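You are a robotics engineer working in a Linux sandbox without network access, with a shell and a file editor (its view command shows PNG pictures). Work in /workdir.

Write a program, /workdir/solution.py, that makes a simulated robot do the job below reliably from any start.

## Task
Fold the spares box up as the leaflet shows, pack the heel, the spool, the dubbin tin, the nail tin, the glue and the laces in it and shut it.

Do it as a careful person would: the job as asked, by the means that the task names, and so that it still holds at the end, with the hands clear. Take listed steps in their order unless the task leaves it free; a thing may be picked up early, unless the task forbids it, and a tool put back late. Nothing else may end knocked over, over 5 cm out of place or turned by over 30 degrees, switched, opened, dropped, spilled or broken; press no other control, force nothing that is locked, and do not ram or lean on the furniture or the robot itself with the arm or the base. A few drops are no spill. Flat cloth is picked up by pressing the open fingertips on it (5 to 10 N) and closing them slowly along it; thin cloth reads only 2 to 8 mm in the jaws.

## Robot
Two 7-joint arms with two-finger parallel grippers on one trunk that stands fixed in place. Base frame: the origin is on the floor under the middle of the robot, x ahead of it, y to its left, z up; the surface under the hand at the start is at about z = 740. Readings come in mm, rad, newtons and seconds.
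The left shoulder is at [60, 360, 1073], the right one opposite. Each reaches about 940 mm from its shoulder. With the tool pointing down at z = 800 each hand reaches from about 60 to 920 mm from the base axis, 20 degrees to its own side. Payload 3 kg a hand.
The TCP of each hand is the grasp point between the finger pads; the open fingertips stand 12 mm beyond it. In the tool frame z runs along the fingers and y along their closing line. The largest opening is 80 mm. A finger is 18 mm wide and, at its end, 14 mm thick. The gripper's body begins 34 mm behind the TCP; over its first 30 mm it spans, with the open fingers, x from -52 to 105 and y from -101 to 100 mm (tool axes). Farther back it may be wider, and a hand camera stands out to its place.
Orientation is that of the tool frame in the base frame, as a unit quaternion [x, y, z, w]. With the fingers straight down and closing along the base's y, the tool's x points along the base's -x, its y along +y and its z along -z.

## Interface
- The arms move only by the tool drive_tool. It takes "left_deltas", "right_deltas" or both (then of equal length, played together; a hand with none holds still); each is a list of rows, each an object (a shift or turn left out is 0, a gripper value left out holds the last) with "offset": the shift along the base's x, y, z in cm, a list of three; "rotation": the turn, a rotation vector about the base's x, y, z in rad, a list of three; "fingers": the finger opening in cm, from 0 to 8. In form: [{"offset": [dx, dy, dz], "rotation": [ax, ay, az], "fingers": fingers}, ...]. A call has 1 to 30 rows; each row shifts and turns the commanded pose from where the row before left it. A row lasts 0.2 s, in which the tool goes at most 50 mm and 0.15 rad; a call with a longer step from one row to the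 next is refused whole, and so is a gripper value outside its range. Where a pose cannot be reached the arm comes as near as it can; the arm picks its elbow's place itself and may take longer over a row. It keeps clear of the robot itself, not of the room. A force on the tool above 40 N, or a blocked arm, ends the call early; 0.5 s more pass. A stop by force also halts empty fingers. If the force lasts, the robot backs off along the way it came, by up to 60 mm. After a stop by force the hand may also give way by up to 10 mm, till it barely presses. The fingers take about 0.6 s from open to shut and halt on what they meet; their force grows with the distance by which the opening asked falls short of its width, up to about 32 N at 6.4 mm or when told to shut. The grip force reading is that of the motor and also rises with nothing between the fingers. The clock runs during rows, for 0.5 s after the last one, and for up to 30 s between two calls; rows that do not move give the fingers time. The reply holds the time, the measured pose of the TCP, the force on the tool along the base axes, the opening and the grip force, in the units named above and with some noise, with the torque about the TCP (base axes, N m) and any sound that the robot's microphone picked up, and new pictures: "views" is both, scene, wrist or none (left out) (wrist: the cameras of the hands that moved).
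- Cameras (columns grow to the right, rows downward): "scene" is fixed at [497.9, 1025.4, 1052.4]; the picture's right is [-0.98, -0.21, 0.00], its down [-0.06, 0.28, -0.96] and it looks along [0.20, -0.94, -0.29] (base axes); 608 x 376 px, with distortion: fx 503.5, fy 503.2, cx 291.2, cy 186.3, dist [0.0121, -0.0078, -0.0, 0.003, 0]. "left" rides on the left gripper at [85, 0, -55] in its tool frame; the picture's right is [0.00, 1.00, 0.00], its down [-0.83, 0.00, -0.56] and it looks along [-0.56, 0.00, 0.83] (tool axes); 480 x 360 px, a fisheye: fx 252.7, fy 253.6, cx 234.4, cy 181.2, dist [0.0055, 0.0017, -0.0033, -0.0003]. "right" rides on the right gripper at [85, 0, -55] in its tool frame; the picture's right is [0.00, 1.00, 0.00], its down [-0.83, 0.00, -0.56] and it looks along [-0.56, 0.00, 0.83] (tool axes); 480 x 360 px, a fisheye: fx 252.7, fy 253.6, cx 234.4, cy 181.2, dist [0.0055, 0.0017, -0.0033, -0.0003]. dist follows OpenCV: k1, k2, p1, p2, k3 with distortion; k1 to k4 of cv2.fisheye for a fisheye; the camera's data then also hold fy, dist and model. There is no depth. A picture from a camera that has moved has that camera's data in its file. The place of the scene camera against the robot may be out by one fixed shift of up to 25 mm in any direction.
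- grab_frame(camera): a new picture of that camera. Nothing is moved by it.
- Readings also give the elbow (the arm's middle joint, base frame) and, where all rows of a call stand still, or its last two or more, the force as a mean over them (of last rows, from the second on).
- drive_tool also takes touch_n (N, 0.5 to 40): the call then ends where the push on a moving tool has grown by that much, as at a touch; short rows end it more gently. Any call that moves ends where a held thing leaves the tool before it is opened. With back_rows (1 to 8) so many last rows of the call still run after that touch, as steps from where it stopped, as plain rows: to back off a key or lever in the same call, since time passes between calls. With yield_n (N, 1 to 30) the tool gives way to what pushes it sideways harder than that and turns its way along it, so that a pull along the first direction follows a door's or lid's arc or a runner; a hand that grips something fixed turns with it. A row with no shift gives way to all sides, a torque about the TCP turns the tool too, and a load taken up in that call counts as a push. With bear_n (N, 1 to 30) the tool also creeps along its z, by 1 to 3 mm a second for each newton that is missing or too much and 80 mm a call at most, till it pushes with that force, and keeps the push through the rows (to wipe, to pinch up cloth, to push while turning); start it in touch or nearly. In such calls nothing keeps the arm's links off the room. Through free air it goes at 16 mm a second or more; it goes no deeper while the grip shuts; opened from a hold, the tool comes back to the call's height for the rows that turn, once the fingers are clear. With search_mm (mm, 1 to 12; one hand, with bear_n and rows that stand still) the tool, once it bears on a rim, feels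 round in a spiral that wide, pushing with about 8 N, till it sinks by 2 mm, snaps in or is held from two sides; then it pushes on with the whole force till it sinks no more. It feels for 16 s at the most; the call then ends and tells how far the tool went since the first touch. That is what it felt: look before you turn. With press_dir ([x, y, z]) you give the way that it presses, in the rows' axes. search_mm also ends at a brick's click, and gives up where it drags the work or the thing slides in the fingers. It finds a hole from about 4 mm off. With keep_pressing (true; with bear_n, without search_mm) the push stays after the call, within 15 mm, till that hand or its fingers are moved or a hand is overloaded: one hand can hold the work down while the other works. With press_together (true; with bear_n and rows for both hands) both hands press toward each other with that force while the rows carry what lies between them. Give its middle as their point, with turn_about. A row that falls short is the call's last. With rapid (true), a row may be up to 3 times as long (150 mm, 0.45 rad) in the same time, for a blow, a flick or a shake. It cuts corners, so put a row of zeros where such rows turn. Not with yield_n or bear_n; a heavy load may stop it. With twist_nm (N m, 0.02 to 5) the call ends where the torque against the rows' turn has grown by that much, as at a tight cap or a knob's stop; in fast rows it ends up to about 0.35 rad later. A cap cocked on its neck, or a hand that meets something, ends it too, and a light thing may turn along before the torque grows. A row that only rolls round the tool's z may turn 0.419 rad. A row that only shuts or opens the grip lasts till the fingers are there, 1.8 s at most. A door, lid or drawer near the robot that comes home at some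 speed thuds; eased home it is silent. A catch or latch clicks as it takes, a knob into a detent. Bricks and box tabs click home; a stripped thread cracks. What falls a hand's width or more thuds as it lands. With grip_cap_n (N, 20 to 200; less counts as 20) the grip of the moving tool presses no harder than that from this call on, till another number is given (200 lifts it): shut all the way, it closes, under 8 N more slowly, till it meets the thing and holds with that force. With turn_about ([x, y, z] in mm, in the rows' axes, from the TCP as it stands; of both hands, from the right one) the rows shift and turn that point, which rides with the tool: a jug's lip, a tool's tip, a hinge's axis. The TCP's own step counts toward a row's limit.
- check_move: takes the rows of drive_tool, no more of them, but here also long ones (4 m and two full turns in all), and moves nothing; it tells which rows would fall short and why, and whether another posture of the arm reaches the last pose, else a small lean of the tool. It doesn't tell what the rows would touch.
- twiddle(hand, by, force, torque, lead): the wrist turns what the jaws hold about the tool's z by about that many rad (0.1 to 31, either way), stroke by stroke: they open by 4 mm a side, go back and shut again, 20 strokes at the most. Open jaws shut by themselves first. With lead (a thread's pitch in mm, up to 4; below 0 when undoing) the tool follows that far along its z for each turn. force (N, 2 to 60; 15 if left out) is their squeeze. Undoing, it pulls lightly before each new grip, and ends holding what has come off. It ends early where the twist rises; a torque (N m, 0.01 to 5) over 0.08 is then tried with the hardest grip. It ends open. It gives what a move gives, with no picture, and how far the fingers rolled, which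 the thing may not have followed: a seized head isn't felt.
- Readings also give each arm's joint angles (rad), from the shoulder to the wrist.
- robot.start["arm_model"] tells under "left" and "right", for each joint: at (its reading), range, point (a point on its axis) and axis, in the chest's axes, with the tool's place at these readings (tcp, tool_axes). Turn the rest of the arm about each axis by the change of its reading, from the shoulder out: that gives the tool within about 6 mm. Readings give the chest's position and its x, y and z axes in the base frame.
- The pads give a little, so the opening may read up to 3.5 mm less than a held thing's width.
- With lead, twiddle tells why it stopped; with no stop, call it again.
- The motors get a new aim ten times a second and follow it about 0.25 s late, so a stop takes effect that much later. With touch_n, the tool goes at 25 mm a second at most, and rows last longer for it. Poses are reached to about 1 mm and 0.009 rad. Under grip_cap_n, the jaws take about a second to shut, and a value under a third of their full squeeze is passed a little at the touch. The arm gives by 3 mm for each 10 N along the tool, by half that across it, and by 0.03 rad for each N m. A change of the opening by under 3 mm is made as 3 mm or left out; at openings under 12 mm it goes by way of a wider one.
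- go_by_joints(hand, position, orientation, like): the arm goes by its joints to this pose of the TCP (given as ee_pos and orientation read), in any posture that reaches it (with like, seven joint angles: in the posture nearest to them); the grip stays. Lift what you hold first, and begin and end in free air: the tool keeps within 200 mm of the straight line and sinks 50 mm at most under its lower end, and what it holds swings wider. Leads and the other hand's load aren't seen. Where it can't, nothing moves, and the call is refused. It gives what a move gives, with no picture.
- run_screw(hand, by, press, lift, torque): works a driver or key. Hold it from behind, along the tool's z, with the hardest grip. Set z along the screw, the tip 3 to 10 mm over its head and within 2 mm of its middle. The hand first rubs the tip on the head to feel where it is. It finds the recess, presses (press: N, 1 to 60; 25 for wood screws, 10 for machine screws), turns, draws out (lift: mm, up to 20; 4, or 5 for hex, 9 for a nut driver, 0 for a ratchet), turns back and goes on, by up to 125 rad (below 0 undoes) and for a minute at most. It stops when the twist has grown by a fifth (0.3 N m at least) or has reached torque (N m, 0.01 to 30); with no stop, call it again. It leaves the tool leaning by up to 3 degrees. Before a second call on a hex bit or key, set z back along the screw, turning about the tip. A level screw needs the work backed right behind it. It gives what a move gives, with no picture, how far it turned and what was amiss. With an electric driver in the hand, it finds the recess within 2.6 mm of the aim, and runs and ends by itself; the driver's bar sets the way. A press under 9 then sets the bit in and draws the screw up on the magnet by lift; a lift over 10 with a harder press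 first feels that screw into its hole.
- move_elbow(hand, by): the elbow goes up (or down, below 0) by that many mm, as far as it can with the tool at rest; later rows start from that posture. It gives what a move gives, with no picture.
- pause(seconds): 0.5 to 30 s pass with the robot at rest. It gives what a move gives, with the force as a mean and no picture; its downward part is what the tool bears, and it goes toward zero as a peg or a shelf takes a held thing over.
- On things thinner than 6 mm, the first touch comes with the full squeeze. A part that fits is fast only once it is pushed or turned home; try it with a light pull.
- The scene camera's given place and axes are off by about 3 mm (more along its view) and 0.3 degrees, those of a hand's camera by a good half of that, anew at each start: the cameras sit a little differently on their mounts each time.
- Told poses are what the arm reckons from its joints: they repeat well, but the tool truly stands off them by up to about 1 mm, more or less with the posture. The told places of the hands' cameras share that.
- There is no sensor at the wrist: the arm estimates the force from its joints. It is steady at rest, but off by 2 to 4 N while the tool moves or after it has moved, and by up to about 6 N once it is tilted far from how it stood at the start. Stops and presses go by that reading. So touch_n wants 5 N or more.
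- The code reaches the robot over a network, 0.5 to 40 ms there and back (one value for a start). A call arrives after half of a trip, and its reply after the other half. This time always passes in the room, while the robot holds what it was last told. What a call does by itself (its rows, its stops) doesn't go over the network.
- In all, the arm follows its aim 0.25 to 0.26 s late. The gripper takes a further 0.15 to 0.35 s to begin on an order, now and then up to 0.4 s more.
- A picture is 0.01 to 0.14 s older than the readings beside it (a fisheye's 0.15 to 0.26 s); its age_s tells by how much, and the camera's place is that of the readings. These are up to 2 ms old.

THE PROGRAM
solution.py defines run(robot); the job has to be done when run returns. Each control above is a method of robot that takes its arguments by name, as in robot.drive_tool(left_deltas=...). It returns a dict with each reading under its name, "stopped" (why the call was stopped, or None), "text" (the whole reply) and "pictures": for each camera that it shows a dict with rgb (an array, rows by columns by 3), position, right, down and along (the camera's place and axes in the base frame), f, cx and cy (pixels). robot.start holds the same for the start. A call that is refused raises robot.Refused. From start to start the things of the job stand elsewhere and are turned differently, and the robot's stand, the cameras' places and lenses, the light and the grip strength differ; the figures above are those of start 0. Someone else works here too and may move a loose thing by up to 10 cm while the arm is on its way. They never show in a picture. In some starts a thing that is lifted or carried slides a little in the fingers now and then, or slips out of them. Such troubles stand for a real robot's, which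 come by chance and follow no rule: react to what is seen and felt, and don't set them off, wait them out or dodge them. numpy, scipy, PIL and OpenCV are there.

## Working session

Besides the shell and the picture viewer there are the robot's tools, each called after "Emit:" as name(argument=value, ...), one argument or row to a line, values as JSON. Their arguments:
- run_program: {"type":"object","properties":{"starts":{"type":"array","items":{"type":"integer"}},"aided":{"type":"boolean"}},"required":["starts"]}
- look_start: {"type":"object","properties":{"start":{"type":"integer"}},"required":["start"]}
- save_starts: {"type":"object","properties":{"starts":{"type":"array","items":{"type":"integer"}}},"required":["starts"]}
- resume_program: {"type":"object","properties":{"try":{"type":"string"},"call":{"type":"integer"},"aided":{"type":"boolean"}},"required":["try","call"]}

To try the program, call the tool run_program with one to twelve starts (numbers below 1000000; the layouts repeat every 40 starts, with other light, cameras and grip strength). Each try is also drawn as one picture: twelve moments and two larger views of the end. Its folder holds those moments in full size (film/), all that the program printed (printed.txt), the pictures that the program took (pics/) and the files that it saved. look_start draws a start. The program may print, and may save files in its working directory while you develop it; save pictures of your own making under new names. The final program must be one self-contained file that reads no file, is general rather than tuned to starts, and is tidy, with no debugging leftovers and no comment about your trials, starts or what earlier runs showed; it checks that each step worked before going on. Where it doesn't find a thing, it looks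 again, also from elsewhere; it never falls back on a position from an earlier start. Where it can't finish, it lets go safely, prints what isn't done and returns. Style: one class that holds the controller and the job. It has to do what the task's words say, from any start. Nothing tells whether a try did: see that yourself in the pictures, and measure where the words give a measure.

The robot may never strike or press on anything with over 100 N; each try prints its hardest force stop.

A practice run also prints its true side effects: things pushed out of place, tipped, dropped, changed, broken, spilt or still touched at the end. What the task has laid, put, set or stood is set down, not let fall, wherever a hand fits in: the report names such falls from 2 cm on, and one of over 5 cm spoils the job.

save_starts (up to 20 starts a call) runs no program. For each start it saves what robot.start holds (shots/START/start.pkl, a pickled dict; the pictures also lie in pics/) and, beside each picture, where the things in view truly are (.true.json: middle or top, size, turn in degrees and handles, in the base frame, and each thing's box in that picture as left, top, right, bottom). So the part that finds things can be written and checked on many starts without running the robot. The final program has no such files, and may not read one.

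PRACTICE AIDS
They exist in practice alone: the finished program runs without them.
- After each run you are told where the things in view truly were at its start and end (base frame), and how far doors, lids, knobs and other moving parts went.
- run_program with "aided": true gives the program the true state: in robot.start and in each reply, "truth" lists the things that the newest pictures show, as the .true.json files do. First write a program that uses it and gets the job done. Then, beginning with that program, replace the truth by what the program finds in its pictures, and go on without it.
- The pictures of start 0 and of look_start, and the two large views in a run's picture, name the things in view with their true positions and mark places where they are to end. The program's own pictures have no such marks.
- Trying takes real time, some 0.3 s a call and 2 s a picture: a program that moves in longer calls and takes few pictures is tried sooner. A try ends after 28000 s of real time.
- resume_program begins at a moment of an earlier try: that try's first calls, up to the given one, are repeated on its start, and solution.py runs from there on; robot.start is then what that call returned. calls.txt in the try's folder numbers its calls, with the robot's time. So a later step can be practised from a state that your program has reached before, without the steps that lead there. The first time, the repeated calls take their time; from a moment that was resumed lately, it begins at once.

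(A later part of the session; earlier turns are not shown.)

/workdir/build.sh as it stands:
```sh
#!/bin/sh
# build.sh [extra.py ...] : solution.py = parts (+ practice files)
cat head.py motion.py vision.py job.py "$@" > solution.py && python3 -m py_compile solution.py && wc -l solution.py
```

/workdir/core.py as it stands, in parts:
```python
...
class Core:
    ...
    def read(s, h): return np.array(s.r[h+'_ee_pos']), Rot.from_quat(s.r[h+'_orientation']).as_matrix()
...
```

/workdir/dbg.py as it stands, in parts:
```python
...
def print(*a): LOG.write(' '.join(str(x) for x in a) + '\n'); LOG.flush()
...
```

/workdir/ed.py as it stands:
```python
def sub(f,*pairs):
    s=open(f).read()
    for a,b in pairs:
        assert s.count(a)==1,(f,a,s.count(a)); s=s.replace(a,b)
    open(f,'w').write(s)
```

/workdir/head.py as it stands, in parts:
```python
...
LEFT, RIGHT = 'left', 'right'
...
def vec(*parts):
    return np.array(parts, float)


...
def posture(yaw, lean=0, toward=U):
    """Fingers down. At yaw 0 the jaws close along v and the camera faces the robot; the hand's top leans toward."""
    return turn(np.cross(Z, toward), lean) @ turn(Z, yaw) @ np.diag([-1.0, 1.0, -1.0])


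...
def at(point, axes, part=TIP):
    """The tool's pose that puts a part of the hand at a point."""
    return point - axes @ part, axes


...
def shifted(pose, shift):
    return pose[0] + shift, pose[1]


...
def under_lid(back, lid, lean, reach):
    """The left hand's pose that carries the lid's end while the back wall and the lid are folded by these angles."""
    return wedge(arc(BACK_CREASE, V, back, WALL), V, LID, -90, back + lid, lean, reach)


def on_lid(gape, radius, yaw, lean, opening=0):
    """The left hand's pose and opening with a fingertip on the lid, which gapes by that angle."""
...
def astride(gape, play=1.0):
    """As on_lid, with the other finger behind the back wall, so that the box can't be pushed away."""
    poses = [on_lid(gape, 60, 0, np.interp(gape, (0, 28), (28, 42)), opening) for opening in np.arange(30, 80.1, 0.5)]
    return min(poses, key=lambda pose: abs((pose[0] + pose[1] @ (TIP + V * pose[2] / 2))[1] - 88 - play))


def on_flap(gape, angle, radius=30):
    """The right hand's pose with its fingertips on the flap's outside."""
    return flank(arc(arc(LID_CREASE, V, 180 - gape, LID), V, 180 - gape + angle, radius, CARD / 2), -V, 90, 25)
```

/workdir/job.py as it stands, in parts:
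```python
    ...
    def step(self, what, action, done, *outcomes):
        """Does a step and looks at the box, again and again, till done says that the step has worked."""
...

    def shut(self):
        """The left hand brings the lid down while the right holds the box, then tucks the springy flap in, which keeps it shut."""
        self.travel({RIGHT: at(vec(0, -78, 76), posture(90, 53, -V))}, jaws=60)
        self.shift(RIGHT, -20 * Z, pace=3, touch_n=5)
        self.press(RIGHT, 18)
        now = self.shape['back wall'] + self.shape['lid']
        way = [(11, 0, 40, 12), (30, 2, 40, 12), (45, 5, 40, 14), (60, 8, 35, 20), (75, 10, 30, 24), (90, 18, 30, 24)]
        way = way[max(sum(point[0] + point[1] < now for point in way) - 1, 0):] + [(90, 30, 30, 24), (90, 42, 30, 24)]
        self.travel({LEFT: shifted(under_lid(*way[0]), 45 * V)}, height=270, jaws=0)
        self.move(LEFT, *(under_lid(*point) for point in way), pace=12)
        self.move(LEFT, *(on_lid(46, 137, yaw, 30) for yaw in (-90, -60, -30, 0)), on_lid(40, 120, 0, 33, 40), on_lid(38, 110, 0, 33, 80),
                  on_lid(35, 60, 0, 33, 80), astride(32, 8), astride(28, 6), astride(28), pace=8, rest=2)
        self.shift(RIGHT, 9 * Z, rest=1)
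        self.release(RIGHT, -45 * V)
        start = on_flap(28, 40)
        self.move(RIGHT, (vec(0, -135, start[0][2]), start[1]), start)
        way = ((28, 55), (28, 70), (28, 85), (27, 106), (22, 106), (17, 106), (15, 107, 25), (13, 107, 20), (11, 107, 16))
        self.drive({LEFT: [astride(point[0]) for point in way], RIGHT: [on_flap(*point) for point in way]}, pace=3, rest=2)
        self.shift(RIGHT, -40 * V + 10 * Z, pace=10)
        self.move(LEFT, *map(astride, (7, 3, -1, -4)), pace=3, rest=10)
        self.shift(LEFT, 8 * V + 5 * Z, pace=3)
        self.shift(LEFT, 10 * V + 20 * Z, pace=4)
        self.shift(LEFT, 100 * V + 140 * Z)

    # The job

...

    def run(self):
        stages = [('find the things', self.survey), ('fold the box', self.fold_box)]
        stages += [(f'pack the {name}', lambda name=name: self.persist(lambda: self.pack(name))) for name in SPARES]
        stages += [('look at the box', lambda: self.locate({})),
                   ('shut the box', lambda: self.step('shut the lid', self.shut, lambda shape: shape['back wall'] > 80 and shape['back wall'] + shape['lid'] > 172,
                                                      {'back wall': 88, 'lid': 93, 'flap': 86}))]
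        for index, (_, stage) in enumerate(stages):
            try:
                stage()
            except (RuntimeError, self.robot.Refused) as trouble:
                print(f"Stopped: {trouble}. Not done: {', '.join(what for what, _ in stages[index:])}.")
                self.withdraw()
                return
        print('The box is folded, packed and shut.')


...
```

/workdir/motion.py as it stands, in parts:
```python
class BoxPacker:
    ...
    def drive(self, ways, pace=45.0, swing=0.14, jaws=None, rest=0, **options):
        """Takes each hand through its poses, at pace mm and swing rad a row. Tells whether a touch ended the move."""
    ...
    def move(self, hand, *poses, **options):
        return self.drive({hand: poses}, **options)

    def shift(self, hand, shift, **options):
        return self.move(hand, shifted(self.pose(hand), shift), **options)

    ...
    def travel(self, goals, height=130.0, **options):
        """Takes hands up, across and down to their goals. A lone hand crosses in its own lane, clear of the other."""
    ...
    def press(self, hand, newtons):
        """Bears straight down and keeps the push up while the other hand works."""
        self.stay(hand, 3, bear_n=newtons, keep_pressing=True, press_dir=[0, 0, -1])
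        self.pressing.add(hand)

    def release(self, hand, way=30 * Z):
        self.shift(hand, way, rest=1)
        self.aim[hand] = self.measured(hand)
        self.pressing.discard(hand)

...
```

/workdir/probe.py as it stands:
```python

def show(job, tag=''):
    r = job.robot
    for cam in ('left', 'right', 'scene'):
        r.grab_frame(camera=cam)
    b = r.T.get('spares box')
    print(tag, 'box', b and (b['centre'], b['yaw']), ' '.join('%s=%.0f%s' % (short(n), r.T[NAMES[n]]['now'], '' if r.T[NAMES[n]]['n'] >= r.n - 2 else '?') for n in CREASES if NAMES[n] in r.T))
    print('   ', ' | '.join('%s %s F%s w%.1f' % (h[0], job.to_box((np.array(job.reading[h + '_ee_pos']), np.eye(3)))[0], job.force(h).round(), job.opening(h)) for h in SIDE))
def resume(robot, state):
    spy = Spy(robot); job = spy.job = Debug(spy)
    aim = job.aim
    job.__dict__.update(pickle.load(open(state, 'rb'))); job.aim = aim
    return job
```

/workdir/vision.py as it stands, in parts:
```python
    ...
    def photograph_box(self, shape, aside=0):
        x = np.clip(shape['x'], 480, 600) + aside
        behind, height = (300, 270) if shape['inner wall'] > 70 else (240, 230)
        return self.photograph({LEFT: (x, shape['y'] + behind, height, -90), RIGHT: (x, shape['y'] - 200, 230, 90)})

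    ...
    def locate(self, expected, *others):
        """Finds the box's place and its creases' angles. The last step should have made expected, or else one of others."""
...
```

```bash
cd /workdir && cat runs/070_start71/log.txt | sed 's/FW=9. WT=8. IW=9.//; s/NS=.*//'
```

```text
astride box ([583.0, 1.0, 741.0], 0.0)  BW=91 L=60 Fl=56 NW=94 
    l [ 0.4 69.5 69.7] F[-2.  3. -3.] w73.6 | r [  1.5 -88.   70.5] F[-5. -3. 18.] w60.1
released box ([583.0, 0.0, 741.0], 0.0) ? BW=91 L=60 Fl=56 NW=94 
    l [ 0.5 69.9 69.1] F[-1.  2. -3.] w73.6 | r [  -0.4 -132.5   73. ] F[-4.  0.  1.] w60.1
(28, 85) box ([583.0, 0.0, 741.0], 0.0)  BW=88 L=63 Fl=82 NW=94 
    l [ 0.5 69.6 69.1] F[-2.  2. -3.] w73.6 | r [  0.4 -89.4 114.7] F[-4. -3.  3.] w60.1
(27, 106) box ([583.0, 0.0, 741.0], 0.0)  BW=86 L=68 Fl=98 NW=94 
    l [ 0.1 70.3 68.6] F[-0.  4. -2.] w73.8 | r [  0.6 -79.8 107. ] F[-2. -5.  2.] w60.1
(22, 106) box ([583.0, 0.0, 741.0], 0.0)  BW=86 L=72 Fl=98 NW=94 
    l [ 0.2 68.5 65.9] F[-2.  4.  0.] w73.8 | r [  0.3 -83.2  93.7] F[-2. -4.  1.] w60.1
(17, 106) box ([583.0, 0.0, 741.0], 0.0)  BW=86 L=77 Fl=98 NW=94 
    l [ 0.2 67.  62.4] F[0. 3. 0.] w74.1 | r [  0.2 -85.9  79.4] F[-3. -4.  3.] w60.1
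(15, 107, 25) box ([583.0, 0.0, 741.0], 0.0) ? BW=86 L=78 Fl=97 NW=94 
    l [ 0.1 66.2 60.9] F[-1.  4.  1.] w74.1 | r [  0.2 -85.9  79.4] F[-3. -4.  3.] w60.1
(13, 107, 20) box ([583.0, 0.0, 741.0], 0.0) ? BW=86 L=80 Fl=94 NW=94 
    l [ 0.1 65.6 59.5] F[-2.  3.  1.] w73.8 | r [  0.3 -87.4  78.2] F[-3. -5.  2.] w60.1
(11, 107, 16) box ([583.0, 1.0, 741.0], 0.0) ? BW=87 L=82 Fl=93 NW=94 
    l [ 0.5 65.7 58.6] F[-4.  3.  1.] w73.8 | r [  0.4 -87.1  77.8] F[-2. -4.  1.] w60.1
R away box ([583.0, 0.0, 741.0], 0.0) ? BW=87 L=82 Fl=92 NW=94 
    l [ 0.2 65.2 58.4] F[-2.  2.  1.] w73.8 | r [   0.5 -126.    87.3] F[-4. -2.  1.] w60.1
```

```bash
cd /workdir && mkdir -p old69 && cp head.py motion.py vision.py job.py old69/ && cat ed.py && python3 - <<'E'
from ed import sub
s=open('job.py').read()
a=s.index('    def shut(self):'); b=s.index('    # The job')
new='''    def lower_lid(self):
        """The left hand brings the lid down and goes astride it, while the right holds the box."""
        on_rim = at(vec(0, -78, 76), posture(90, 53, -V))
        self.travel({RIGHT: shifted(on_rim, -50 * V)}, jaws=60)
        self.move(RIGHT, on_rim, pace=15)
        self.shift(RIGHT, -20 * Z, pace=3, touch_n=5)
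        self.press(RIGHT, 18)
        now = self.shape['back wall'] + self.shape['lid']
        way = [(11, 0, 40, 12), (30, 2, 40, 12), (45, 5, 40, 14), (60, 8, 35, 20), (75, 10, 30, 24), (90, 18, 30, 24)]
        way = way[max(sum(point[0] + point[1] < now for point in way) - 1, 0):] + [(90, 30, 30, 24), (90, 42, 30, 24)]
        self.travel({LEFT: shifted(under_lid(*way[0]), 45 * V)}, height=270, jaws=0)
        self.move(LEFT, *(under_lid(*point) for point in way), pace=12)
        self.move(LEFT, *(on_lid(46, 137, yaw, 30) for yaw in (-90, -60, -30, 0)), on_lid(40, 120, 0, 33, 40), on_lid(38, 110, 0, 33, 80),
                  on_lid(35, 60, 0, 33, 80), astride(32, 8), astride(28, 6), astride(28), pace=8, rest=2)
        self.shift(RIGHT, 9 * Z, rest=1)
        self.release(RIGHT, -45 * V)

    def tuck_flap(self, gape, most):
        """Pushes the flap in by most while the lid sinks from that gape. Tells whether it went down behind the front wall."""
        start = on_flap(gape, 40)
        self.move(RIGHT, (vec(0, -135, start[0][2]), start[1]), start)
        way = ((gape, 55), (gape, 70), (gape, 85), (min(gape, 24), 100), (min(gape, 20), most), (16, most), (14, most - 2, 23), (11, 107, 16))
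        self.drive({LEFT: [astride(point[0]) for point in way], RIGHT: [on_flap(*point) for point in way]}, pace=3, rest=1)
        self.shift(RIGHT, -40 * V + 10 * Z, pace=10)
        return not self.move(LEFT, astride(7), astride(3), pace=3, touch_n=12)

    def shut(self):
        """Brings the lid down and tucks the springy flap in, which keeps it shut."""
        gape = 28
        if self.shape['back wall'] + self.shape['lid'] < 152:
            self.lower_lid()
        else:
            self.travel({LEFT: on_lid(35, 60, 0, 33, 80)[:2], RIGHT: (vec(0, -135, 100), posture(90, 25, -V))}, height=180, jaws=80)
            self.move(LEFT, astride(32, 8), astride(28, 6), astride(18, 6), pace=8)
            gape = 17
        for most in (114, 120, 126):
            self.move(LEFT, astride(gape), pace=3)
            if self.tuck_flap(gape, most):
                self.move(LEFT, astride(-1), astride(-4), pace=3, rest=10)
                break
            gape = 17
        self.shift(LEFT, 8 * V + 5 * Z, pace=3)
        self.shift(LEFT, 10 * V + 20 * Z, pace=4)
        self.shift(LEFT, 100 * V + 140 * Z)

'''
open('job.py','w').write(s[:a]+new+s[b:])
sub('job.py',("""        stages += [('look at the box', lambda: self.locate({})),
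                   ('shut the box', lambda: self.step('shut the lid', self.shut, lambda shape: shape['back wall'] > 80 and shape['back wall'] + shape['lid'] > 172,
                                                      {'back wall': 88, 'lid': 93, 'flap': 86}))]
""","""        stages += [('shut the box', self.shut_box)]
"""),
("""    def run(self):
""","""    def shut_box(self):
        self.locate({})
        self.step('shut the lid', self.shut, lambda shape: shape['back wall'] > 80 and shape['back wall'] + shape['lid'] > 174,
                  *({'back wall': back, 'lid': lid, 'flap': flap} for back, lid, flap in ((88, 93, 86), (87, 78, 90), (80, 58, 62), (55, 50, 60))))

    def run(self):
"""))
sub('vision.py',("""RIGHT: (x, shape['y'] - 200, 230, 90)})""","""RIGHT: (x, shape['y'] - 200, 230, 90)},
                               jaws=80 * (shape['lid'] > 70))"""))
E
cat > x1.py <<'E'
def run(robot):
    job = resume(robot, '/workdir/runs/069_start71/state_414.pkl'); self = job
    plan = [92, None]
    real = job.tuck_flap
    def tuck(gape, most):
        m = plan.pop(0) if plan else None
        ok = real(gape, m or most); show(job, 'tuck %s %s -> %s' % (gape, m or most, ok)); return ok
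    job.tuck_flap = tuck
    try:
        job.shut_box()
        job.robot.r.pause(seconds=25); show(job, 'later')
    except Exception: print(traceback.format_exc())
E
./build.sh dbg.py probe.py x1.py
```

```text
def sub(f,*pairs):
    s=open(f).read()
    for a,b in pairs:
        assert s.count(a)==1,(f,a,s.count(a)); s=s.replace(a,b)
    open(f,'w').write(s)
1431 solution.py
```

Emit:
resume_program(
  try="069_start71",
  call=414,
  aided=true,
)

```text
start 71: the program ran to its end; ended at 1026 s after 135 calls; force stops 2, the hardest at 55 N; side effects: none; picture: runs/071_start71/film.png
truly, at the start (base frame, mm): spares box middle [592.0, 272.0, 741.0], turned -1.0 degrees; heel middle [860.0, -107.0, 748.0], turned -132.0 degrees; spares box inside top [592.0, 274.0, 743.0], turned -1.0 degrees; spool middle [675.0, -17.0, 751.0], turned -175.0 degrees; dubbin tin middle [800.0, -211.0, 748.0], turned -97.0 degrees; nail tin middle [568.0, -216.0, 748.0], turned -15.0 degrees; glue middle [562.0, 22.0, 749.0], turned 132.0 degrees; laces middle [629.0, -137.0, 749.0], turned -103.0 degrees; spares box left side middle [454.0, 275.0, 741.0], turned to 0.0 degrees (shut 90.0, open 0.0); spares box left front ear middle [451.0, 163.0, 741.0], turned to -0.0 degrees (shut 90.0, open 0.0); spares box front wall middle [589.0, 159.0, 741.0], turned to -0.0 degrees (shut 90.0, open 0.0); spares box wall top middle [589.0, 129.0, 741.0], turned to -0.0 degrees (shut 90.0, open 0.0); spares box inner wall middle [588.0, 100.0, 741.0], turned to -0.0 degrees (shut 90.0, open 0.0); suede eraser middle [612.0, -482.0, 757.0], turned -90.0 degrees; spares box left back ear middle [457.0, 388.0, 741.0], turned to 0.0 degrees (shut 90.0,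 open 0.0); spares box back wall middle [595.0, 385.0, 741.0], turned to -0.0 degrees (shut 90.0, open 0.0)
truly, at the end (base frame, mm): spares box middle [604.0, -187.0, 741.0], turned 1.0 degrees; heel middle [604.0, -181.0, 751.0], turned -90.0 degrees; spares box inside top [604.0, -185.0, 743.0], turned 1.0 degrees; spool middle [605.0, -232.0, 754.0], turned -180.0 degrees; dubbin tin middle [554.0, -145.0, 751.0], turned -94.0 degrees; nail tin middle [654.0, -144.0, 751.0], turned -21.0 degrees; glue middle [541.0, -220.0, 752.0], turned 90.0 degrees; laces middle [666.0, -217.0, 752.0], turned -89.0 degrees; spares box lid flap middle [603.0, -128.0, 952.0], turned to 47.5 degrees (shut 90.0, open 0.0); spares box wall top middle [605.0, -271.0, 795.0], turned to 85.4 degrees (shut 90.0, open 0.0); spares box front wall middle [605.0, -274.0, 768.0], turned to 89.5 degrees (shut 90.0, open 0.0); spares box inner wall middle [605.0, -267.0, 769.0], turned to 93.8 degrees (shut 90.0, open 0.0); spares box lid middle [602.0, -88.0, 862.0], turned to 52.4 degrees (shut 90.0, open 0.0); spares box left lid wing middle [496.0, -111.0, 861.0], turned to 92.2 degrees (shut 90.0, open 0.0); spares box left side middle [492.0, -189.0, 768.0], turned to 88.9 degrees (shut 90.0, open 0.0); spares box right lid wing middle [708.0, -108.0, 861.0], turned to 94.1 degrees (shut 90.0, open 0.0)
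truly, parts that move: spares box left side turns from 90 (shut) to 0 (open) degrees: 0 at the start, 0 to 89 on the way, 88.9 at the end; spares box left front ear turns from 90 (shut) to 0 (open) degrees: -0 at the start, -0 to -0 on the way, -0 at the end; spares box front wall turns from 90 (shut) to 0 (open) degrees: -0 at the start, -0 to 90.2 on the way, 89.5 at the end; spares box wall top turns from 90 (shut) to 0 (open) degrees: -0 at the start, -0 to 85.7 on the way, 85.4 at the end; spares box inner wall turns from 90 (shut) to 0 (open) degrees: -0 at the start, -0 to 93.8 on the way, 93.8 at the end; spares box left back ear turns from 90 (shut) to 0 (open) degrees: 0 at the start, 0 to 101.6 on the way, 94.9 at the end; spares box back wall turns from 90 (shut) to 0 (open) degrees: -0 at the start, -0 to 90.6 on the way, 52.1 at the end; spares box lid flap turns from 90 (shut) to 0 (open) degrees: 56 at the start, 35.3 to 81.8 on the way, 47.5 at the end
```

```bash
cd /workdir && cat runs/071_start71/log.txt | sed 's/FW=9[^B]*BW/BW/; s/NS=.*//'; cut -c1-190 runs/071_start71/trace.txt
```

```text
3 804s box 581 0 -0.2 err -1.7 -0.9 -0.2 n171 m0.28 BW=37 L=8(5) Fl=54(56) NW=95(94) 
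STEP shut the lid 3
tuck 28 92 -> True box ([583.0, 0.0, 741.0], 0.0) BW=90 L=84 Fl=51 NW=94 
    l [ 1.  63.6 54.3] F[-1. -0.  1.] w71.5 | r [  -0.4 -127.4   87.7] F[-3. -3.  0.] w60.1
29 856s box 582 -0 -0.3 err -0.8 -1.2 -0.3 n185 m0.56 BW=52(51) L=49(52) Fl=60(45) NW=95(94) 
  STOP call 35 lower_lid stopped in row 16 (left hand): the force on the tool passed its limit at 55 N (the readings are from after the stop); th
While trying to shut the lid: stopped in row 16 (left hand): the force on the tool passed its limit at 55 N (the readings are from after the stop); the commanded pose is now the measured one
  withdraw 35 RuntimeError('stopped in row 16 (left hand): the force on the tool passed its limit at 55 N (the readings are 
42 877s box 584 -7 -0.3 err -1.6 -1.4 0.7 n223 m0.46 BW=47 L=56(52) Fl=60(45) NW=95(94) 
  STOP call 48 lower_lid stopped in row 16 (left hand): the force on the tool passed its limit at 50 N (the readings are from after the stop); th
While trying to shut the lid: stopped in row 16 (left hand): the force on the tool passed its limit at 50 N (the readings are from after the stop); the commanded pose is now the measured one
  withdraw 48 RuntimeError('stopped in row 16 (left hand): the force on the tool passed its limit at 50 N (the readings are 
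55 898s box 587 -19 -1.5 err -0.7 -2.1 0.5 n215 m0.49 BW=47 L=56(52) Fl=60(45) NW=95(94) 
tuck 28 114 -> False box ([594.0, -100.0, 741.0], 0.0) BW=59 L=60 Fl=46 NW=93 
    l [-0.5 65.4 62. ] F[-2. -0. -3.] w72.0 | r [   0.2 -126.8   87.3] F[-4. -1.  1.] w60.1
tuck 17 120 -> False box ([594.0, -101.0, 741.0], 0.0) BW=60 L=60 Fl=46 NW=93 
    l [-0.7 65.3 60.5] F[-2.  1. -0.] w72.0 | r [   0.3 -127.4   87.7] F[-3. -1.  1.] w60.1
tuck 17 126 -> False box ([593.0, -103.0, 741.0], 0.0) BW=60 L=60 Fl=46 NW=93? 
    l [-0.6 65.1 58.5] F[-2. -2. -4.] w72.0 | r [   0.1 -126.4   87.2] F[-4. -1. -1.] w60.1
95 962s box 592 -104 -0.2 err -1.2 -1.2 -0.2 n223 m0.34 BW=53 L=52(52) Fl=60(46) NW=95(93) 
tuck 28 114 -> False box ([603.0, -180.0, 741.0], 1.0) BW=60 L=60 Fl=46 NW=93? 
    l [ 1.6 65.2 66. ] F[-1. -0. -1.] w72.0 | r [   0.1 -126.3   87.3] F[-2. -1.  1.] w60.1
tuck 17 120 -> False box ([603.0, -185.0, 741.0], 1.0) BW=60 L=60 Fl=49 NW=93? 
    l [ 1.9 66.3 61.1] F[-0.  2. -0.] w72.3 | r [   0.1 -126.    87. ] F[-1. -1.  0.] w60.1
tuck 17 126 -> False box ([604.0, -187.0, 741.0], 1.0) BW=60 L=60 Fl=48 NW=93? 
    l [-1.1 64.6 60.2] F[-1. -1. -3.] w72.3 | r [   0.3 -126.3   86.8] F[-2. -2.  1.] w60.1
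135 1026s box 603 -189 0.8 err -1.2 -1.7 -0.2 n218 m0.32 BW=53 L=50(52) Fl=60(48) NW=95(92) 
Traceback (most recent call last):
  File "solution.py", line 1429, in run
    job.shut_box()
    ~~~~~~~~~~~~^^
  File "solution.py", line 1306, in shut_box
    self.step('shut the lid', self.shut, lambda shape: shape['back wall'] > 80 and shape['back wall'] + shape['lid'] > 174,
    ~~~~~~~~~^^^^^^^^^^^^^^^^^^^^^^^^^^^^^^^^^^^^^^^^^^^^^^^^^^^^^^^^^^^^^^^^^^^^^^^^^^^^^^^^^^^^^^^^^^^^^^^^^^^^^^^^^^^^^^
  File "solution.py", line 1399, in step
    print('STEP', what, s.robot.n); return BoxPacker.step(s, what, *a)
                                           ~~~~~~~~~~~~~~^^^^^^^^^^^^^
  File "solution.py", line 956, in step
    raise RuntimeError(f"couldn't {what}")
RuntimeError: couldn't shut the lid

1 804 photograph:598 l [ -0.7 299.3 270.2] F[ 1. -1. -3.] w0.0 | r [   0.9 -199.5  230. ] F[-1. -2.  0.] w0.0  
4 807 lower_lid:1225 r [   0.2 -136.4   83.9] F[-4.  0.  2.] w60.1  
5 808 lower_lid:1226 r [ -0.2 -87.5  83.2] F[-4. -1.  0.] w60.1  
6 810 lower_lid:1227 r [ -0.2 -86.8  70.8] F[-3. -2.  2.] w60.1 stopped in row 6 (right hand): the force on the tool changed 
7 811 lower_lid:1228 r [  1.1 -87.2  70.3] F[-4. -2. 19.] w60.1  
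8 814 lower_lid:1232 l [ -0.4 323.1 108.2] F[-2.  0. -2.] w0.0  
9 820 lower_lid:1233 l [  0.7  30.9 183.2] F[-1.  3. -2.] w0.0  
10 821 lower_lid:1233 l [  0.9   7.9 166.6] F[-1.  2. -2.] w0.0  
11 828 lower_lid:1234 l [ 0.4 81.6 72.8] F[-1.  3. -2.] w79.8  
12 829 lower_lid:1234 l [ 0.8 69.7 69.6] F[-0.  2. -3.] w73.6  
13 830 lower_lid:1236 r [ -0.5 -86.8  72.7] F[-3.  1. -0.] w60.1  
14 832 lower_lid:1237 r [  -0.3 -131.4   72.4] F[-4. -0.  2.] w60.1  
15 833 shut:1258 l [ 1.  69.9 69.4] F[ 1.  1. -2.] w74.1  
16 835 tuck_flap:1242 r [   0.1 -101.7  134.5] F[-3.  0.  1.] w60.1  
17 841 tuck_flap:1244 l [ 1.2 66.8 61.5] F[-3.  5.  4.] w73.6 | r [  1.6 -92.7  80. ] F[ -2. -10.   6.] w60.1  
18 843 tuck_flap:1245 r [  -0.4 -127.3   87.7] F[-2. -3.  0.] w60.1  
19 844 tuck_flap:1246 l [ 1.  63.6 54.3] F[-1. -0.  1.] w71.5  
23 848 shut:1260 l [ 1.7 63.1 52. ] F[-5.  2.  9.] w72.0  
24 849 shut:1263 l [ 0.9 70.5 53.3] F[-1. -2.  0.] w71.8  
25 851 shut:1264 l [ 0.9 82.  72. ] F[ 1. -1. -2.] w71.0  
26 852 shut:1265 l [  0.9 181.  211.5] F[ 1.  0. -3.] w71.0  
27 856 photograph:598 l [  1.2 300.4 271.1] F[-2. -0. -2.] w80.1 | r [  -0.1 -200.3  230.5] F[-2. -2.  1.] w80.1  
30 860 lower_lid:1225 r [   0.3 -137.8   84. ] F[-4. -3.  1.] w60.1  
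31 861 lower_lid:1226 r [ -0.9 -88.3  83.6] F[-4. -2.  1.] w60.1  
32 863 lower_lid:1227 r [  0.1 -87.9  70.7] F[-4. -2.  2.] w60.1 stopped in row 7 (right hand): the force on the tool changed 
33 864 lower_lid:1228 r [  1.2 -88.7  70.2] F[-7. -4. 19.] w59.8  
34 866 lower_lid:1232 l [  1.2 172.4 198.5] F[ 0. -0. -1.] w0.0  
35 869 lower_lid:1233 l [  5.6  29.9 194.4] F[4. 1. 2.] w9.1 stopped in row 16 (left hand): the force on the tool passed  
36 870 back_off:463 r [  2.7 -92.6  99.6] F[-5. -1. -0.] w60.1  
37 872 back_off:464 r [  2.7 -92.6  99.7] F[-5. -1. -0.] w69.9  
38 874 back_off:465 r [   1.9 -140.9  135.4] F[-3. -1.  1.] w69.9  
39 874 back_off:467 r [   1.5 -180.2  149.3] F[-3. -1.  2.] w69.9  
40 877 photograph:598 l [ -2.9 300.9 267.5] F[-0. -1. -2.] w79.8 | r [   1.6 -200.1  229.3] F[-2. -3.  2.] w80.1  
43 880 lower_lid:1225 r [   0.4 -137.5   82.2] F[-2. -1.  1.] w60.1  
44 882 lower_lid:1226 r [  0.3 -87.5  82.4] F[-4. -3.  2.] w60.1  
45 884 lower_lid:1227 r [  0.9 -87.7  70.8] F[-4.  0.  1.] w60.1 stopped in row 7 (right hand): the force on the tool changed 
46 885 lower_lid:1228 r [  2.  -89.   70.2] F[-6. -2. 19.] w60.3  
47 887 lower_lid:1232 l [ -0.7 173.2 195.5] F[-1. -1. -2.] w0.0  
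48 890 lower_lid:1233 l [  4.3  32.2 190.5] F[2. 4. 1.] w0.0 stopped in row 16 (left hand): the force on the tool passed  
49 891 back_off:463 r [  3.2 -92.5  99.2] F[-3.  0.  1.] w60.1  
50 893 back_off:464 r [  3.2 -92.5  99.2] F[-2.  0.  1.] w69.9  
51 894 back_off:465 r [   3.4 -141.1  135.2] F[-4. -1.  1.] w69.9  
52 895 back_off:467 r [   3.5 -181.3  149.8] F[-3.  0.  2.] w69.9  
53 898 photograph:598 l [ -2.6 299.  268.3] F[ 1.  0. -2.] w80.1 | r [   1.1 -199.9  229.7] F[-1. -0.  1.] w80.1  
56 901 lower_lid:1225 r [  -0.5 -137.5   83.2] F[-4. -2.  1.] w60.1  
57 903 lower_lid:1226 r [  0.1 -88.1  82.9] F[-4. -1.  0.] w60.1  
58 904 lower_lid:1227 r [  0.1 -88.   70.6] F[-4. -1.  1.] w60.1 stopped in row 6 (right hand): the force on the tool changed 
59 906 lower_lid:1228 r [  1.4 -88.3  70.3] F[-4. -2. 19.] w60.1  
60 908 lower_lid:1232 l [ -1.9 170.9 196.3] F[ 1. -1. -1.] w0.0  
61 912 lower_lid:1233 l [ -0.2   7.5 167.4] F[-1.  2.  4.] w0.0  
62 918 lower_lid:1234 l [-1.5 79.5 69.5] F[-1. -3. -4.] w79.8  
63 920 lower_lid:1234 l [-1.8 68.4 66. ] F[-1. -1. -3.] w74.1  
64 920 lower_lid:1236 r [ -0.4 -88.1  57.6] F[-4. -1.  1.] w60.1  
65 922 lower_lid:1237 r [  -0.5 -133.5   57.6] F[-4. -1.  2.] w60.1  
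66 922 shut:1258 l [-1.7 68.8 66.1] F[-1.  0. -4.] w73.8  
67 924 tuck_flap:1242 r [   0.3 -100.5  134.2] F[-2. -2.  1.] w60.1  
68 930 tuck_flap:1244 l [ 0.  65.8 61.7] F[-3.  4.  9.] w74.9 | r [ -0.5 -86.8  77.6] F[-1. -2.  1.] w60.1  
69 931 tuck_flap:1245 r [   0.1 -126.8   87.6] F[-3. -3.  1.] w60.1  
70 932 tuck_flap:1246 l [-0.5 65.4 62. ] F[-2. -0. -3.] w72.0 stopped in row 2 (left hand): the force on the tool changed  
74 934 shut:1258 l [-1.2 67.2 61.2] F[-3.  0. -3.] w74.9  
75 935 tuck_flap:1242 r [  -0.3 -111.1  100. ] F[-2. -2.  1.] w60.1  
76 940 tuck_flap:1244 l [-1.  65.9 59.5] F[-0.  2.  1.] w75.1 | r [  0.2 -86.5  77.4] F[-4. -2.  1.] w60.1  
77 941 tuck_flap:1245 r [   0.4 -126.6   87.9] F[-3. -1.  1.] w60.1  
78 942 tuck_flap:1246 l [-0.7 65.3 60.5] F[-2.  1. -0.] w72.0 stopped in row 2 (left hand): the force on the tool changed  
82 944 shut:1258 l [-0.  66.7 60.7] F[-0. -0. -3.] w75.1  
83 945 tuck_flap:1242 r [  -0.2 -111.1  100. ] F[-3. -2.  1.] w60.1  
84 950 tuck_flap:1244 l [ 0.1 66.  57.3] F[-0. -0. -0.] w75.1 | r [ -0.1 -86.7  77.2] F[-3. -1.  1.] w60.1  
85 952 tuck_flap:1245 r [   0.1 -126.4   87.2] F[-3. -1. -1.] w60.1  
86 953 tuck_flap:1246 l [-0.6 65.1 58.5] F[-2. -2. -4.] w72.0 stopped in row 2 (left hand): the force on the tool changed  
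90 954 shut:1263 l [-0.7 73.9 63. ] F[ 1. -3. -5.] w72.0  
91 956 shut:1264 l [-0.6 83.8 83. ] F[-2. -2. -4.] w72.0  
92 957 shut:1265 l [ -1.2 184.3 222.6] F[-3. -2. -5.] w72.0  
93 962 photograph:598 l [ -8.3 300.1 268.9] F[-0. -1. -0.] w80.1 | r [   5.6 -199.3  230.3] F[-1. -2. -1.] w80.1  
96 965 lower_lid:1225 r [   0.2 -136.5   83.8] F[-4. -2.  2.] w60.1  
97 966 lower_lid:1226 r [  0.4 -87.   83.7] F[-4. -1.  2.] w60.1  
98 968 lower_lid:1227 r [  0.5 -87.   70.9] F[-3. -1.  2.] w60.1 stopped in row 7 (right hand): the force on the tool changed 
99 969 lower_lid:1228 r [  2.1 -87.6  70.2] F[-3. -2. 18.] w60.1  
100 971 lower_lid:1232 l [ -0.7 171.9 197.2] F[-1.  0. -2.] w0.0  
101 976 lower_lid:1233 l [  1.8   9.3 170.9] F[-0.  3. 10.] w0.0  
102 982 lower_lid:1234 l [-0.4 80.5 69.8] F[-0. -0. -2.] w80.1  
103 984 lower_lid:1234 l [ 0.2 70.2 67. ] F[-1. -2. -3.] w73.8  
104 984 lower_lid:1236 r [  0.7 -86.9  58.5] F[-5. -1.  1.] w60.1  
105 986 lower_lid:1237 r [   0.3 -132.2   58.5] F[-2. -2.  0.] w60.1  
106 986 shut:1258 l [ 0.2 70.  67.1] F[-2. -2. -2.] w74.1  
107 988 tuck_flap:1242 r [   0.3 -100.3  134.6] F[-3. -3.  0.] w60.1  
108 994 tuck_flap:1244 l [ 1.2 67.1 64.7] F[-3.  5. 12.] w74.9 | r [ -0.4 -86.9  77.4] F[-2. -1.  1.] w60.1  
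109 995 tuck_flap:1245 r [  -0.1 -126.7   87.7] F[-4. -1.  0.] w60.1  
110 997 tuck_flap:1246 l [ 1.6 65.2 66. ] F[-1. -0. -1.] w72.0 stopped in row 2 (left hand): the force on the tool changed  
114 998 shut:1258 l [ 0.9 67.2 60.4] F[-2.  1. -2.] w75.1  
115 998 tuck_flap:1242 r [   0.1 -111.2   99.8] F[-3. -2.  0.] w60.1  
116 1004 tuck_flap:1244 l [ 2.  66.2 60.8] F[-3.  2.  4.] w72.8 | r [ -0.2 -86.   77.5] F[-3. -0.  2.] w60.1  
117 1006 tuck_flap:1245 r [   0.2 -126.5   87.8] F[-3. -1.  0.] w60.1  
118 1007 tuck_flap:1246 l [ 1.9 66.3 61.1] F[-0.  2. -0.] w72.3 stopped in row 2 (left hand): the force on the tool changed  
122 1008 shut:1258 l [-0.7 65.8 61.7] F[ 0.  0. -2.] w72.3  
123 1009 tuck_flap:1242 r [   0.2 -110.3   98.9] F[-3. -3.  2.] w60.1  
124 1014 tuck_flap:1244 l [-0.9 65.1 59.1] F[-0.  1.  4.] w72.8 | r [ -0.  -86.3  76.7] F[-2. -2.  1.] w60.1  
125 1016 tuck_flap:1245 r [   0.4 -126.4   87.2] F[-3. -1.  0.] w60.1  
126 1017 tuck_flap:1246 l [-1.1 64.6 60.2] F[-1. -1. -3.] w72.3 stopped in row 2 (left hand): the force on the tool changed  
130 1018 shut:1263 l [-1. 73. 65.] F[-1. -1. -4.] w72.3  
131 1020 shut:1264 l [-2.  83.5 84.1] F[-1. -1. -4.] w72.3  
132 1021 shut:1265 l [ -1.2 183.9 224.5] F[-1. -1. -4.] w72.3  
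133 1026 photograph:598 l [ -1.2 301.  269.5] F[ 0. -1. -1.] w80.1 | r [   0.8 -199.2  229.9] F[-0. -1. -0.] w80.1  
```

```bash
cd /workdir && python3 - <<'E'
from ed import sub
sub('job.py',("""        now = self.shape['back wall'] + self.shape['lid']
        way = [(11, 0, 40, 12), (30, 2, 40, 12), (45, 5, 40, 14), (60, 8, 35, 20), (75, 10, 30, 24), (90, 18, 30, 24)]
        way = way[max(sum(point[0] + point[1] < now for point in way) - 1, 0):] + [(90, 30, 30, 24), (90, 42, 30, 24)]
        self.travel({LEFT: shifted(under_lid(*way[0]), 45 * V)}, height=270, jaws=0)
        self.move(LEFT, *(under_lid(*point) for point in way), pace=12)
        self.move(LEFT, *(on_lid(46, 137, yaw, 30) for yaw in (-90, -60, -30, 0)), on_lid(40, 120, 0, 33, 40), on_lid(38, 110, 0, 33, 80),
                  on_lid(35, 60, 0, 33, 80), astride(32, 8), astride(28, 6), astride(28), pace=8, rest=2)
""","""        if self.shape['lid'] < 30:
            way = [(11, 0, 40, 12), (30, 2, 40, 12), (45, 5, 40, 14), (60, 8, 35, 20), (75, 10, 30, 24), (90, 18, 30, 24), (90, 30, 30, 24), (90, 42, 30, 24)]
            way = way[max(sum(point[0] + point[1] < self.shape['back wall'] + self.shape['lid'] for point in way) - 1, 0):]
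            turning, opening = (46, 137), [on_lid(40, 120, 0, 33, 40), on_lid(38, 110, 0, 33, 80)]
        else:
            # A lid that has been down before is pushed by its hinge, or it folds first and its wings jam on the back ears.
            way = [(back, 52, 30, 150) for back in (40, 60, 75, 90)]
            turning, opening = (38, 50), []
        self.travel({LEFT: shifted(under_lid(*way[0]), 45 * V)}, height=270, jaws=0)
        self.move(LEFT, *(under_lid(*point) for point in way), pace=12)
        self.move(LEFT, *(on_lid(*turning, yaw, 30) for yaw in (-90, -60, -30, 0)), *opening,
                  on_lid(35, 60, 0, 33, 80), astride(32, 8), astride(28, 6), astride(28), pace=8, rest=2)
"""),
("""        gape = 28
        if self.shape['back wall'] + self.shape['lid'] < 152:
            self.lower_lid()
        else:
            self.travel({LEFT: on_lid(35, 60, 0, 33, 80)[:2], RIGHT: (vec(0, -135, 100), posture(90, 25, -V))}, height=180, jaws=80)
            self.move(LEFT, astride(32, 8), astride(28, 6), astride(18, 6), pace=8)
            gape = 17
        for most in (114, 120, 126):
            self.move(LEFT, astride(gape), pace=3)
""","""        self.lower_lid()
        for gape, most in ((28, 114), (17, 120), (17, 126)):
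            self.move(LEFT, astride(gape), pace=3)
"""),
("""                break
            gape = 17
""","""                break
"""),
("start = on_flap(gape, 40)","start = on_flap(gape, 25)"),
("way = ((gape, 55), (gape, 70), (gape, 85), (min","way = ((gape, 40), (gape, 55), (gape, 70), (gape, 85), (min"))
E
cat > x1.py <<'E'
def run(robot):
    job = resume(robot, '/workdir/runs/069_start71/state_414.pkl'); self = job
    plan = [92, None]
    real = job.tuck_flap
    def tuck(gape, most):
        m = plan.pop(0) if plan else None
        show(job, 'before')
        ok = real(gape, m or most); show(job, 'tuck %s %s -> %s' % (gape, m or most, ok)); return ok
    job.tuck_flap = tuck
    n = [0]; shut = job.shut
    def sh():
        n[0] += 1
        if n[0] > 2: raise ValueError('enough')
        shut()
    job.shut = sh
    try:
        job.shut_box()
        job.robot.r.pause(seconds=25); show(job, 'later')
    except Exception as e: print(repr(e))
E
./build.sh dbg.py probe.py x1.py
```

```text
1436 solution.py
```

Emit:
resume_program(
  try="069_start71",
  call=414,
  aided=true,
)

```text
start 71: the program ran to its end; ended at 925 s after 64 calls; force stops 0; side effects: none; picture: runs/072_start71/film.png
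truly, at the start (base frame, mm): spares box middle [592.0, 272.0, 741.0], turned -1.0 degrees; heel middle [860.0, -107.0, 748.0], turned -132.0 degrees; spares box inside top [592.0, 274.0, 743.0], turned -1.0 degrees; spool middle [675.0, -17.0, 751.0], turned -175.0 degrees; dubbin tin middle [800.0, -211.0, 748.0], turned -97.0 degrees; nail tin middle [568.0, -216.0, 748.0], turned -15.0 degrees; glue middle [562.0, 22.0, 749.0], turned 132.0 degrees; laces middle [629.0, -137.0, 749.0], turned -103.0 degrees; spares box left side middle [454.0, 275.0, 741.0], turned to 0.0 degrees (shut 90.0, open 0.0); spares box left front ear middle [451.0, 163.0, 741.0], turned to -0.0 degrees (shut 90.0, open 0.0); spares box front wall middle [589.0, 159.0, 741.0], turned to -0.0 degrees (shut 90.0, open 0.0); spares box wall top middle [589.0, 129.0, 741.0], turned to -0.0 degrees (shut 90.0, open 0.0); spares box inner wall middle [588.0, 100.0, 741.0], turned to -0.0 degrees (shut 90.0, open 0.0); suede eraser middle [612.0, -482.0, 757.0], turned -90.0 degrees; spares box left back ear middle [457.0, 388.0, 741.0], turned to 0.0 degrees (shut 90.0, open 0.0); spares box back wall middle [595.0, 385.0, 741.0], turned to -0.0 degrees (shut 90.0, open 0.0)
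truly, at the end (base frame, mm): spares box middle [583.0, 0.0, 741.0], turned 0.0 degrees; spares box wall top middle [583.0, -83.0, 795.0], turned to 85.8 degrees (shut 90.0, open 0.0); spares box front wall middle [583.0, -87.0, 768.0], turned to 89.5 degrees (shut 90.0, open 0.0); spares box inner wall middle [583.0, -80.0, 769.0], turned to 93.4 degrees (shut 90.0, open 0.0); spares box lid flap middle [583.0, -75.0, 772.0], turned to 87.1 degrees (shut 90.0, open 0.0); spares box lid middle [583.0, 7.0, 794.0], turned to 92.6 degrees (shut 90.0, open 0.0); spares box left lid wing middle [477.0, 4.0, 773.0], turned to 93.1 degrees (shut 90.0, open 0.0); spares box left side middle [471.0, 0.0, 768.0], turned to 89.3 degrees (shut 90.0, open 0.0); spares box right side middle [694.0, 0.0, 768.0], turned to 89.3 degrees (shut 90.0, open 0.0); spares box back wall middle [583.0, 88.0, 768.0], turned to 87.6 degrees (shut 90.0, open 0.0); suede eraser middle [612.0, -482.0, 757.0], turned -90.0 degrees; cream jar middle [522.0, -497.0, 763.0], turned -90.0 degrees
truly, parts that move: spares box left side turns from 90 (shut) to 0 (open) degrees: 0 at the start, 0 to 89.3 on the way, 89.3 at the end; spares box left front ear turns from 90 (shut) to 0 (open) degrees: -0 at the start, -0 to -0 on the way, -0 at the end; spares box front wall turns from 90 (shut) to 0 (open) degrees: -0 at the start, -0 to 90.5 on the way, 89.5 at the end; spares box wall top turns from 90 (shut) to 0 (open) degrees: -0 at the start, -0 to 85.8 on the way, 85.8 at the end; spares box inner wall turns from 90 (shut) to 0 (open) degrees: -0 at the start, -0 to 93.6 on the way, 93.4 at the end; spares box left back ear turns from 90 (shut) to 0 (open) degrees: 0 at the start, 0 to 94.4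 on the way, 89.6 at the end; spares box back wall turns from 90 (shut) to 0 (open) degrees: -0 at the start, -0 to 90.6 on the way, 87.6 at the end; spares box lid flap turns from 90 (shut) to 0 (open) degrees: 56 at the start, 36.2 to 92.5 on the way, 87.1 at the end
```

```bash
cd /workdir && cat runs/072_start71/log.txt | sed 's/FW=9[^B]*BW/BW/; s/NS=.*//'; cut -c1-150 runs/072_start71/trace.txt | tail -24
```

```text
3 804s box 581 0 -0.2 err -1.7 -0.9 -0.2 n171 m0.28 BW=37 L=8(5) Fl=54(56) NW=95(94) 
STEP shut the lid 3
before box ([583.0, 0.0, 741.0], 0.0) BW=91 L=60 Fl=56 NW=94 
    l [ 1.1 69.5 69.8] F[ 1.  2. -3.] w73.8 | r [  -0.6 -131.9   72.3] F[-4. -1.  2.] w60.1
tuck 28 92 -> True box ([583.0, 1.0, 741.0], 0.0) BW=90 L=84 Fl=52 NW=94 
    l [ 1.4 63.3 54.2] F[-0. -2.  1.] w71.8 | r [   0.  -126.2   87.7] F[-3. -1. -2.] w60.1
32 855s box 582 -0 -0.3 err -1.5 -1.1 -0.3 n210 m0.49 BW=48(51) L=54(51) Fl=59(45) NW=95(94) 
before box ([583.0, -1.0, 741.0], 0.0) BW=87 L=64 Fl=45 NW=94 
    l [ 1.  69.7 70.2] F[ 1. -0. -3.] w74.1 | r [   0.5 -132.3   72.5] F[-6. -1.  0.] w60.1
tuck 28 114 -> True box ([583.0, 0.0, 741.0], 0.0) BW=87 L=87 Fl=91 NW=93 
    l [ 1.4 63.3 55.1] F[-2. -1.  1.] w72.0 | r [   0.  -126.9   87.5] F[-2. -1. -0.] w60.1
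60 899s box 582 -1 -0.0 err -1.2 -0.8 -0.0 n339 m0.48 BW=90(88) L=93(93) Fl=86(87) NW=95(93) 
later box ([583.0, 0.0, 741.0], 0.0) BW=88 L=93 Fl=87 NW=93 
    l [  0.7 301.2 271.3] F[-1. -0. -1.] w80.1 | r [  -0.8 -199.1  231.1] F[-2. -0.  0.] w80.1
27 848 shut:1261 l [ 1.4 70.6 53. ] F[ 0. -4.  2.] w71.8  
28 849 shut:1262 l [ 1.2 81.9 71.5] F[-1. -0. -3.] w71.0  
29 851 shut:1263 l [  0.7 181.3 211.3] F[-0. -2. -2.] w71.2  
30 855 photograph:598 l [  0.2 299.8 270.9] F[ 1. -2.  0.] w80.1 | r [   0.6 -200.4  230.3] F[-2. -3.  1.] w80.1  
33 858 lower_lid:1225 r [   0.6 -137.4   84.1] F[-3. -1.  1.] w60.1  
34 859 lower_lid:1226 r [  0.4 -87.   84.1] F[-2. -2.  1.] w60.1  
35 861 lower_lid:1227 r [  0.5 -86.9  70.8] F[-5. -2.  2.] w60.1 stopped in row 7 (right hand): the force on the tool changed 
36 862 lower_lid:1228 r [  2.3 -88.1  70.2] F[-4. -2. 18.] w60.1  
37 865 lower_lid:1237 l [  1.  186.3  57.1] F[-2. -1. -1.] w0.0  
38 867 lower_lid:1238 l [ 1.3 89.8 71.8] F[-1.  0. -2.] w0.0  
39 873 lower_lid:1239 l [ 0.9 69.8 69.8] F[ 1.  3. -4.] w74.4  
40 874 lower_lid:1241 r [  0.6 -87.1  73.1] F[-2. -2.  2.] w60.1  
41 875 lower_lid:1242 r [   0.5 -132.5   72.5] F[-6. -1.  0.] w60.1  
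42 876 shut:1257 l [ 1.  69.7 70.2] F[ 1. -0. -3.] w74.1  
46 877 tuck_flap:1247 r [  -0.6 -100.6  141.7] F[-1. -2.  2.] w60.1  
47 884 tuck_flap:1249 l [ 1.8 65.6 59.8] F[-0.  1. -0.] w74.1 | r [  0.1 -87.6  77.1] F[-3. -3.  2.] w60.1  
48 884 tuck_flap:1249 l [ 1.7 65.5 59.8] F[ 0.  1. -1.] w74.1 | r [  0.2 -87.5  77.2] F[-4. -3.  2.] w60.1  
49 886 tuck_flap:1250 r [   0.1 -127.    87.7] F[-2. -1.  0.] w60.1  
50 887 tuck_flap:1251 l [ 1.4 63.3 55.1] F[-2. -1.  1.] w72.0  
54 891 shut:1259 l [ 1.4 62.7 49.1] F[-1. -1.  2.] w72.0  
55 892 shut:1261 l [ 1.2 71.7 52.9] F[-2. -2. -3.] w71.5  
56 894 shut:1262 l [ 1.4 81.8 72.2] F[-1.  1. -4.] w71.5  
57 895 shut:1263 l [  0.9 180.9 212. ] F[-1. -0. -5.] w71.5  
58 899 photograph:598 l [ -0.3 300.5 271.3] F[-1. -0. -1.] w80.1 | r [   0.3 -199.8  231.1] F[-2. -0.  0.] w80.1  
```

```bash
cd /workdir && sed -i 's/plan = \[92, None\]/plan = [100, None]/' x1.py && ./build.sh dbg.py probe.py x1.py
```

```text
1436 solution.py
```

Emit:
resume_program(
  try="069_start71",
  call=414,
  aided=true,
)

```text
start 71: the program ran to its end; ended at 928 s after 64 calls; force stops 0; side effects: none; picture: runs/073_start71/film.png
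truly, at the start (base frame, mm): spares box middle [592.0, 272.0, 741.0], turned -1.0 degrees; heel middle [860.0, -107.0, 748.0], turned -132.0 degrees; spares box inside top [592.0, 274.0, 743.0], turned -1.0 degrees; spool middle [675.0, -17.0, 751.0], turned -175.0 degrees; dubbin tin middle [800.0, -211.0, 748.0], turned -97.0 degrees; nail tin middle [568.0, -216.0, 748.0], turned -15.0 degrees; glue middle [562.0, 22.0, 749.0], turned 132.0 degrees; laces middle [629.0, -137.0, 749.0], turned -103.0 degrees; spares box left side middle [454.0, 275.0, 741.0], turned to 0.0 degrees (shut 90.0, open 0.0); spares box left front ear middle [451.0, 163.0, 741.0], turned to -0.0 degrees (shut 90.0, open 0.0); spares box front wall middle [589.0, 159.0, 741.0], turned to -0.0 degrees (shut 90.0, open 0.0); spares box wall top middle [589.0, 129.0, 741.0], turned to -0.0 degrees (shut 90.0, open 0.0); spares box inner wall middle [588.0, 100.0, 741.0], turned to -0.0 degrees (shut 90.0, open 0.0); suede eraser middle [612.0, -482.0, 757.0], turned -90.0 degrees; spares box left back ear middle [457.0, 388.0, 741.0], turned to 0.0 degrees (shut 90.0, open 0.0); spares box back wall middle [595.0, 385.0, 741.0], turned to -0.0 degrees (shut 90.0, open 0.0)
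truly, at the end (base frame, mm): spares box middle [583.0, -1.0, 741.0], turned 0.0 degrees; spares box wall top middle [583.0, -85.0, 795.0], turned to 85.5 degrees (shut 90.0, open 0.0); spares box front wall middle [583.0, -88.0, 768.0], turned to 89.5 degrees (shut 90.0, open 0.0); spares box inner wall middle [583.0, -81.0, 769.0], turned to 93.7 degrees (shut 90.0, open 0.0); spares box lid flap middle [583.0, -77.0, 769.0], turned to 86.4 degrees (shut 90.0, open 0.0); spares box lid middle [583.0, 6.0, 793.0], turned to 93.4 degrees (shut 90.0, open 0.0); spares box left lid wing middle [477.0, 3.0, 772.0], turned to 93.0 degrees (shut 90.0, open 0.0); spares box left side middle [472.0, -1.0, 768.0], turned to 89.4 degrees (shut 90.0, open 0.0); spares box right side middle [695.0, -1.0, 768.0], turned to 89.4 degrees (shut 90.0, open 0.0); spares box back wall middle [583.0, 86.0, 768.0], turned to 87.7 degrees (shut 90.0, open 0.0); suede eraser middle [612.0, -482.0, 757.0], turned -90.0 degrees; cream jar middle [522.0, -497.0, 763.0], turned -90.0 degrees
truly, parts that move: spares box left side turns from 90 (shut) to 0 (open) degrees: 0 at the start, 0 to 89.4 on the way, 89.4 at the end; spares box left front ear turns from 90 (shut) to 0 (open) degrees: -0 at the start, -0 to -0 on the way, -0 at the end; spares box front wall turns from 90 (shut) to 0 (open) degrees: -0 at the start, -0 to 89.8 on the way, 89.5 at the end; spares box wall top turns from 90 (shut) to 0 (open) degrees: -0 at the start, -0 to 85.7 on the way, 85.5 at the end; spares box inner wall turns from 90 (shut) to 0 (open) degrees: -0 at the start, -0 to 93.7 on the way, 93.7 at the end; spares box left back ear turns from 90 (shut) to 0 (open) degrees: 0 at the start, 0 to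 94.4 on the way, 89.7 at the end; spares box back wall turns from 90 (shut) to 0 (open) degrees: -0 at the start, -0 to 90.6 on the way, 87.7 at the end; spares box lid flap turns from 90 (shut) to 0 (open) degrees: 56 at the start, 34.9 to 94.6 on the way, 86.4 at the end
```

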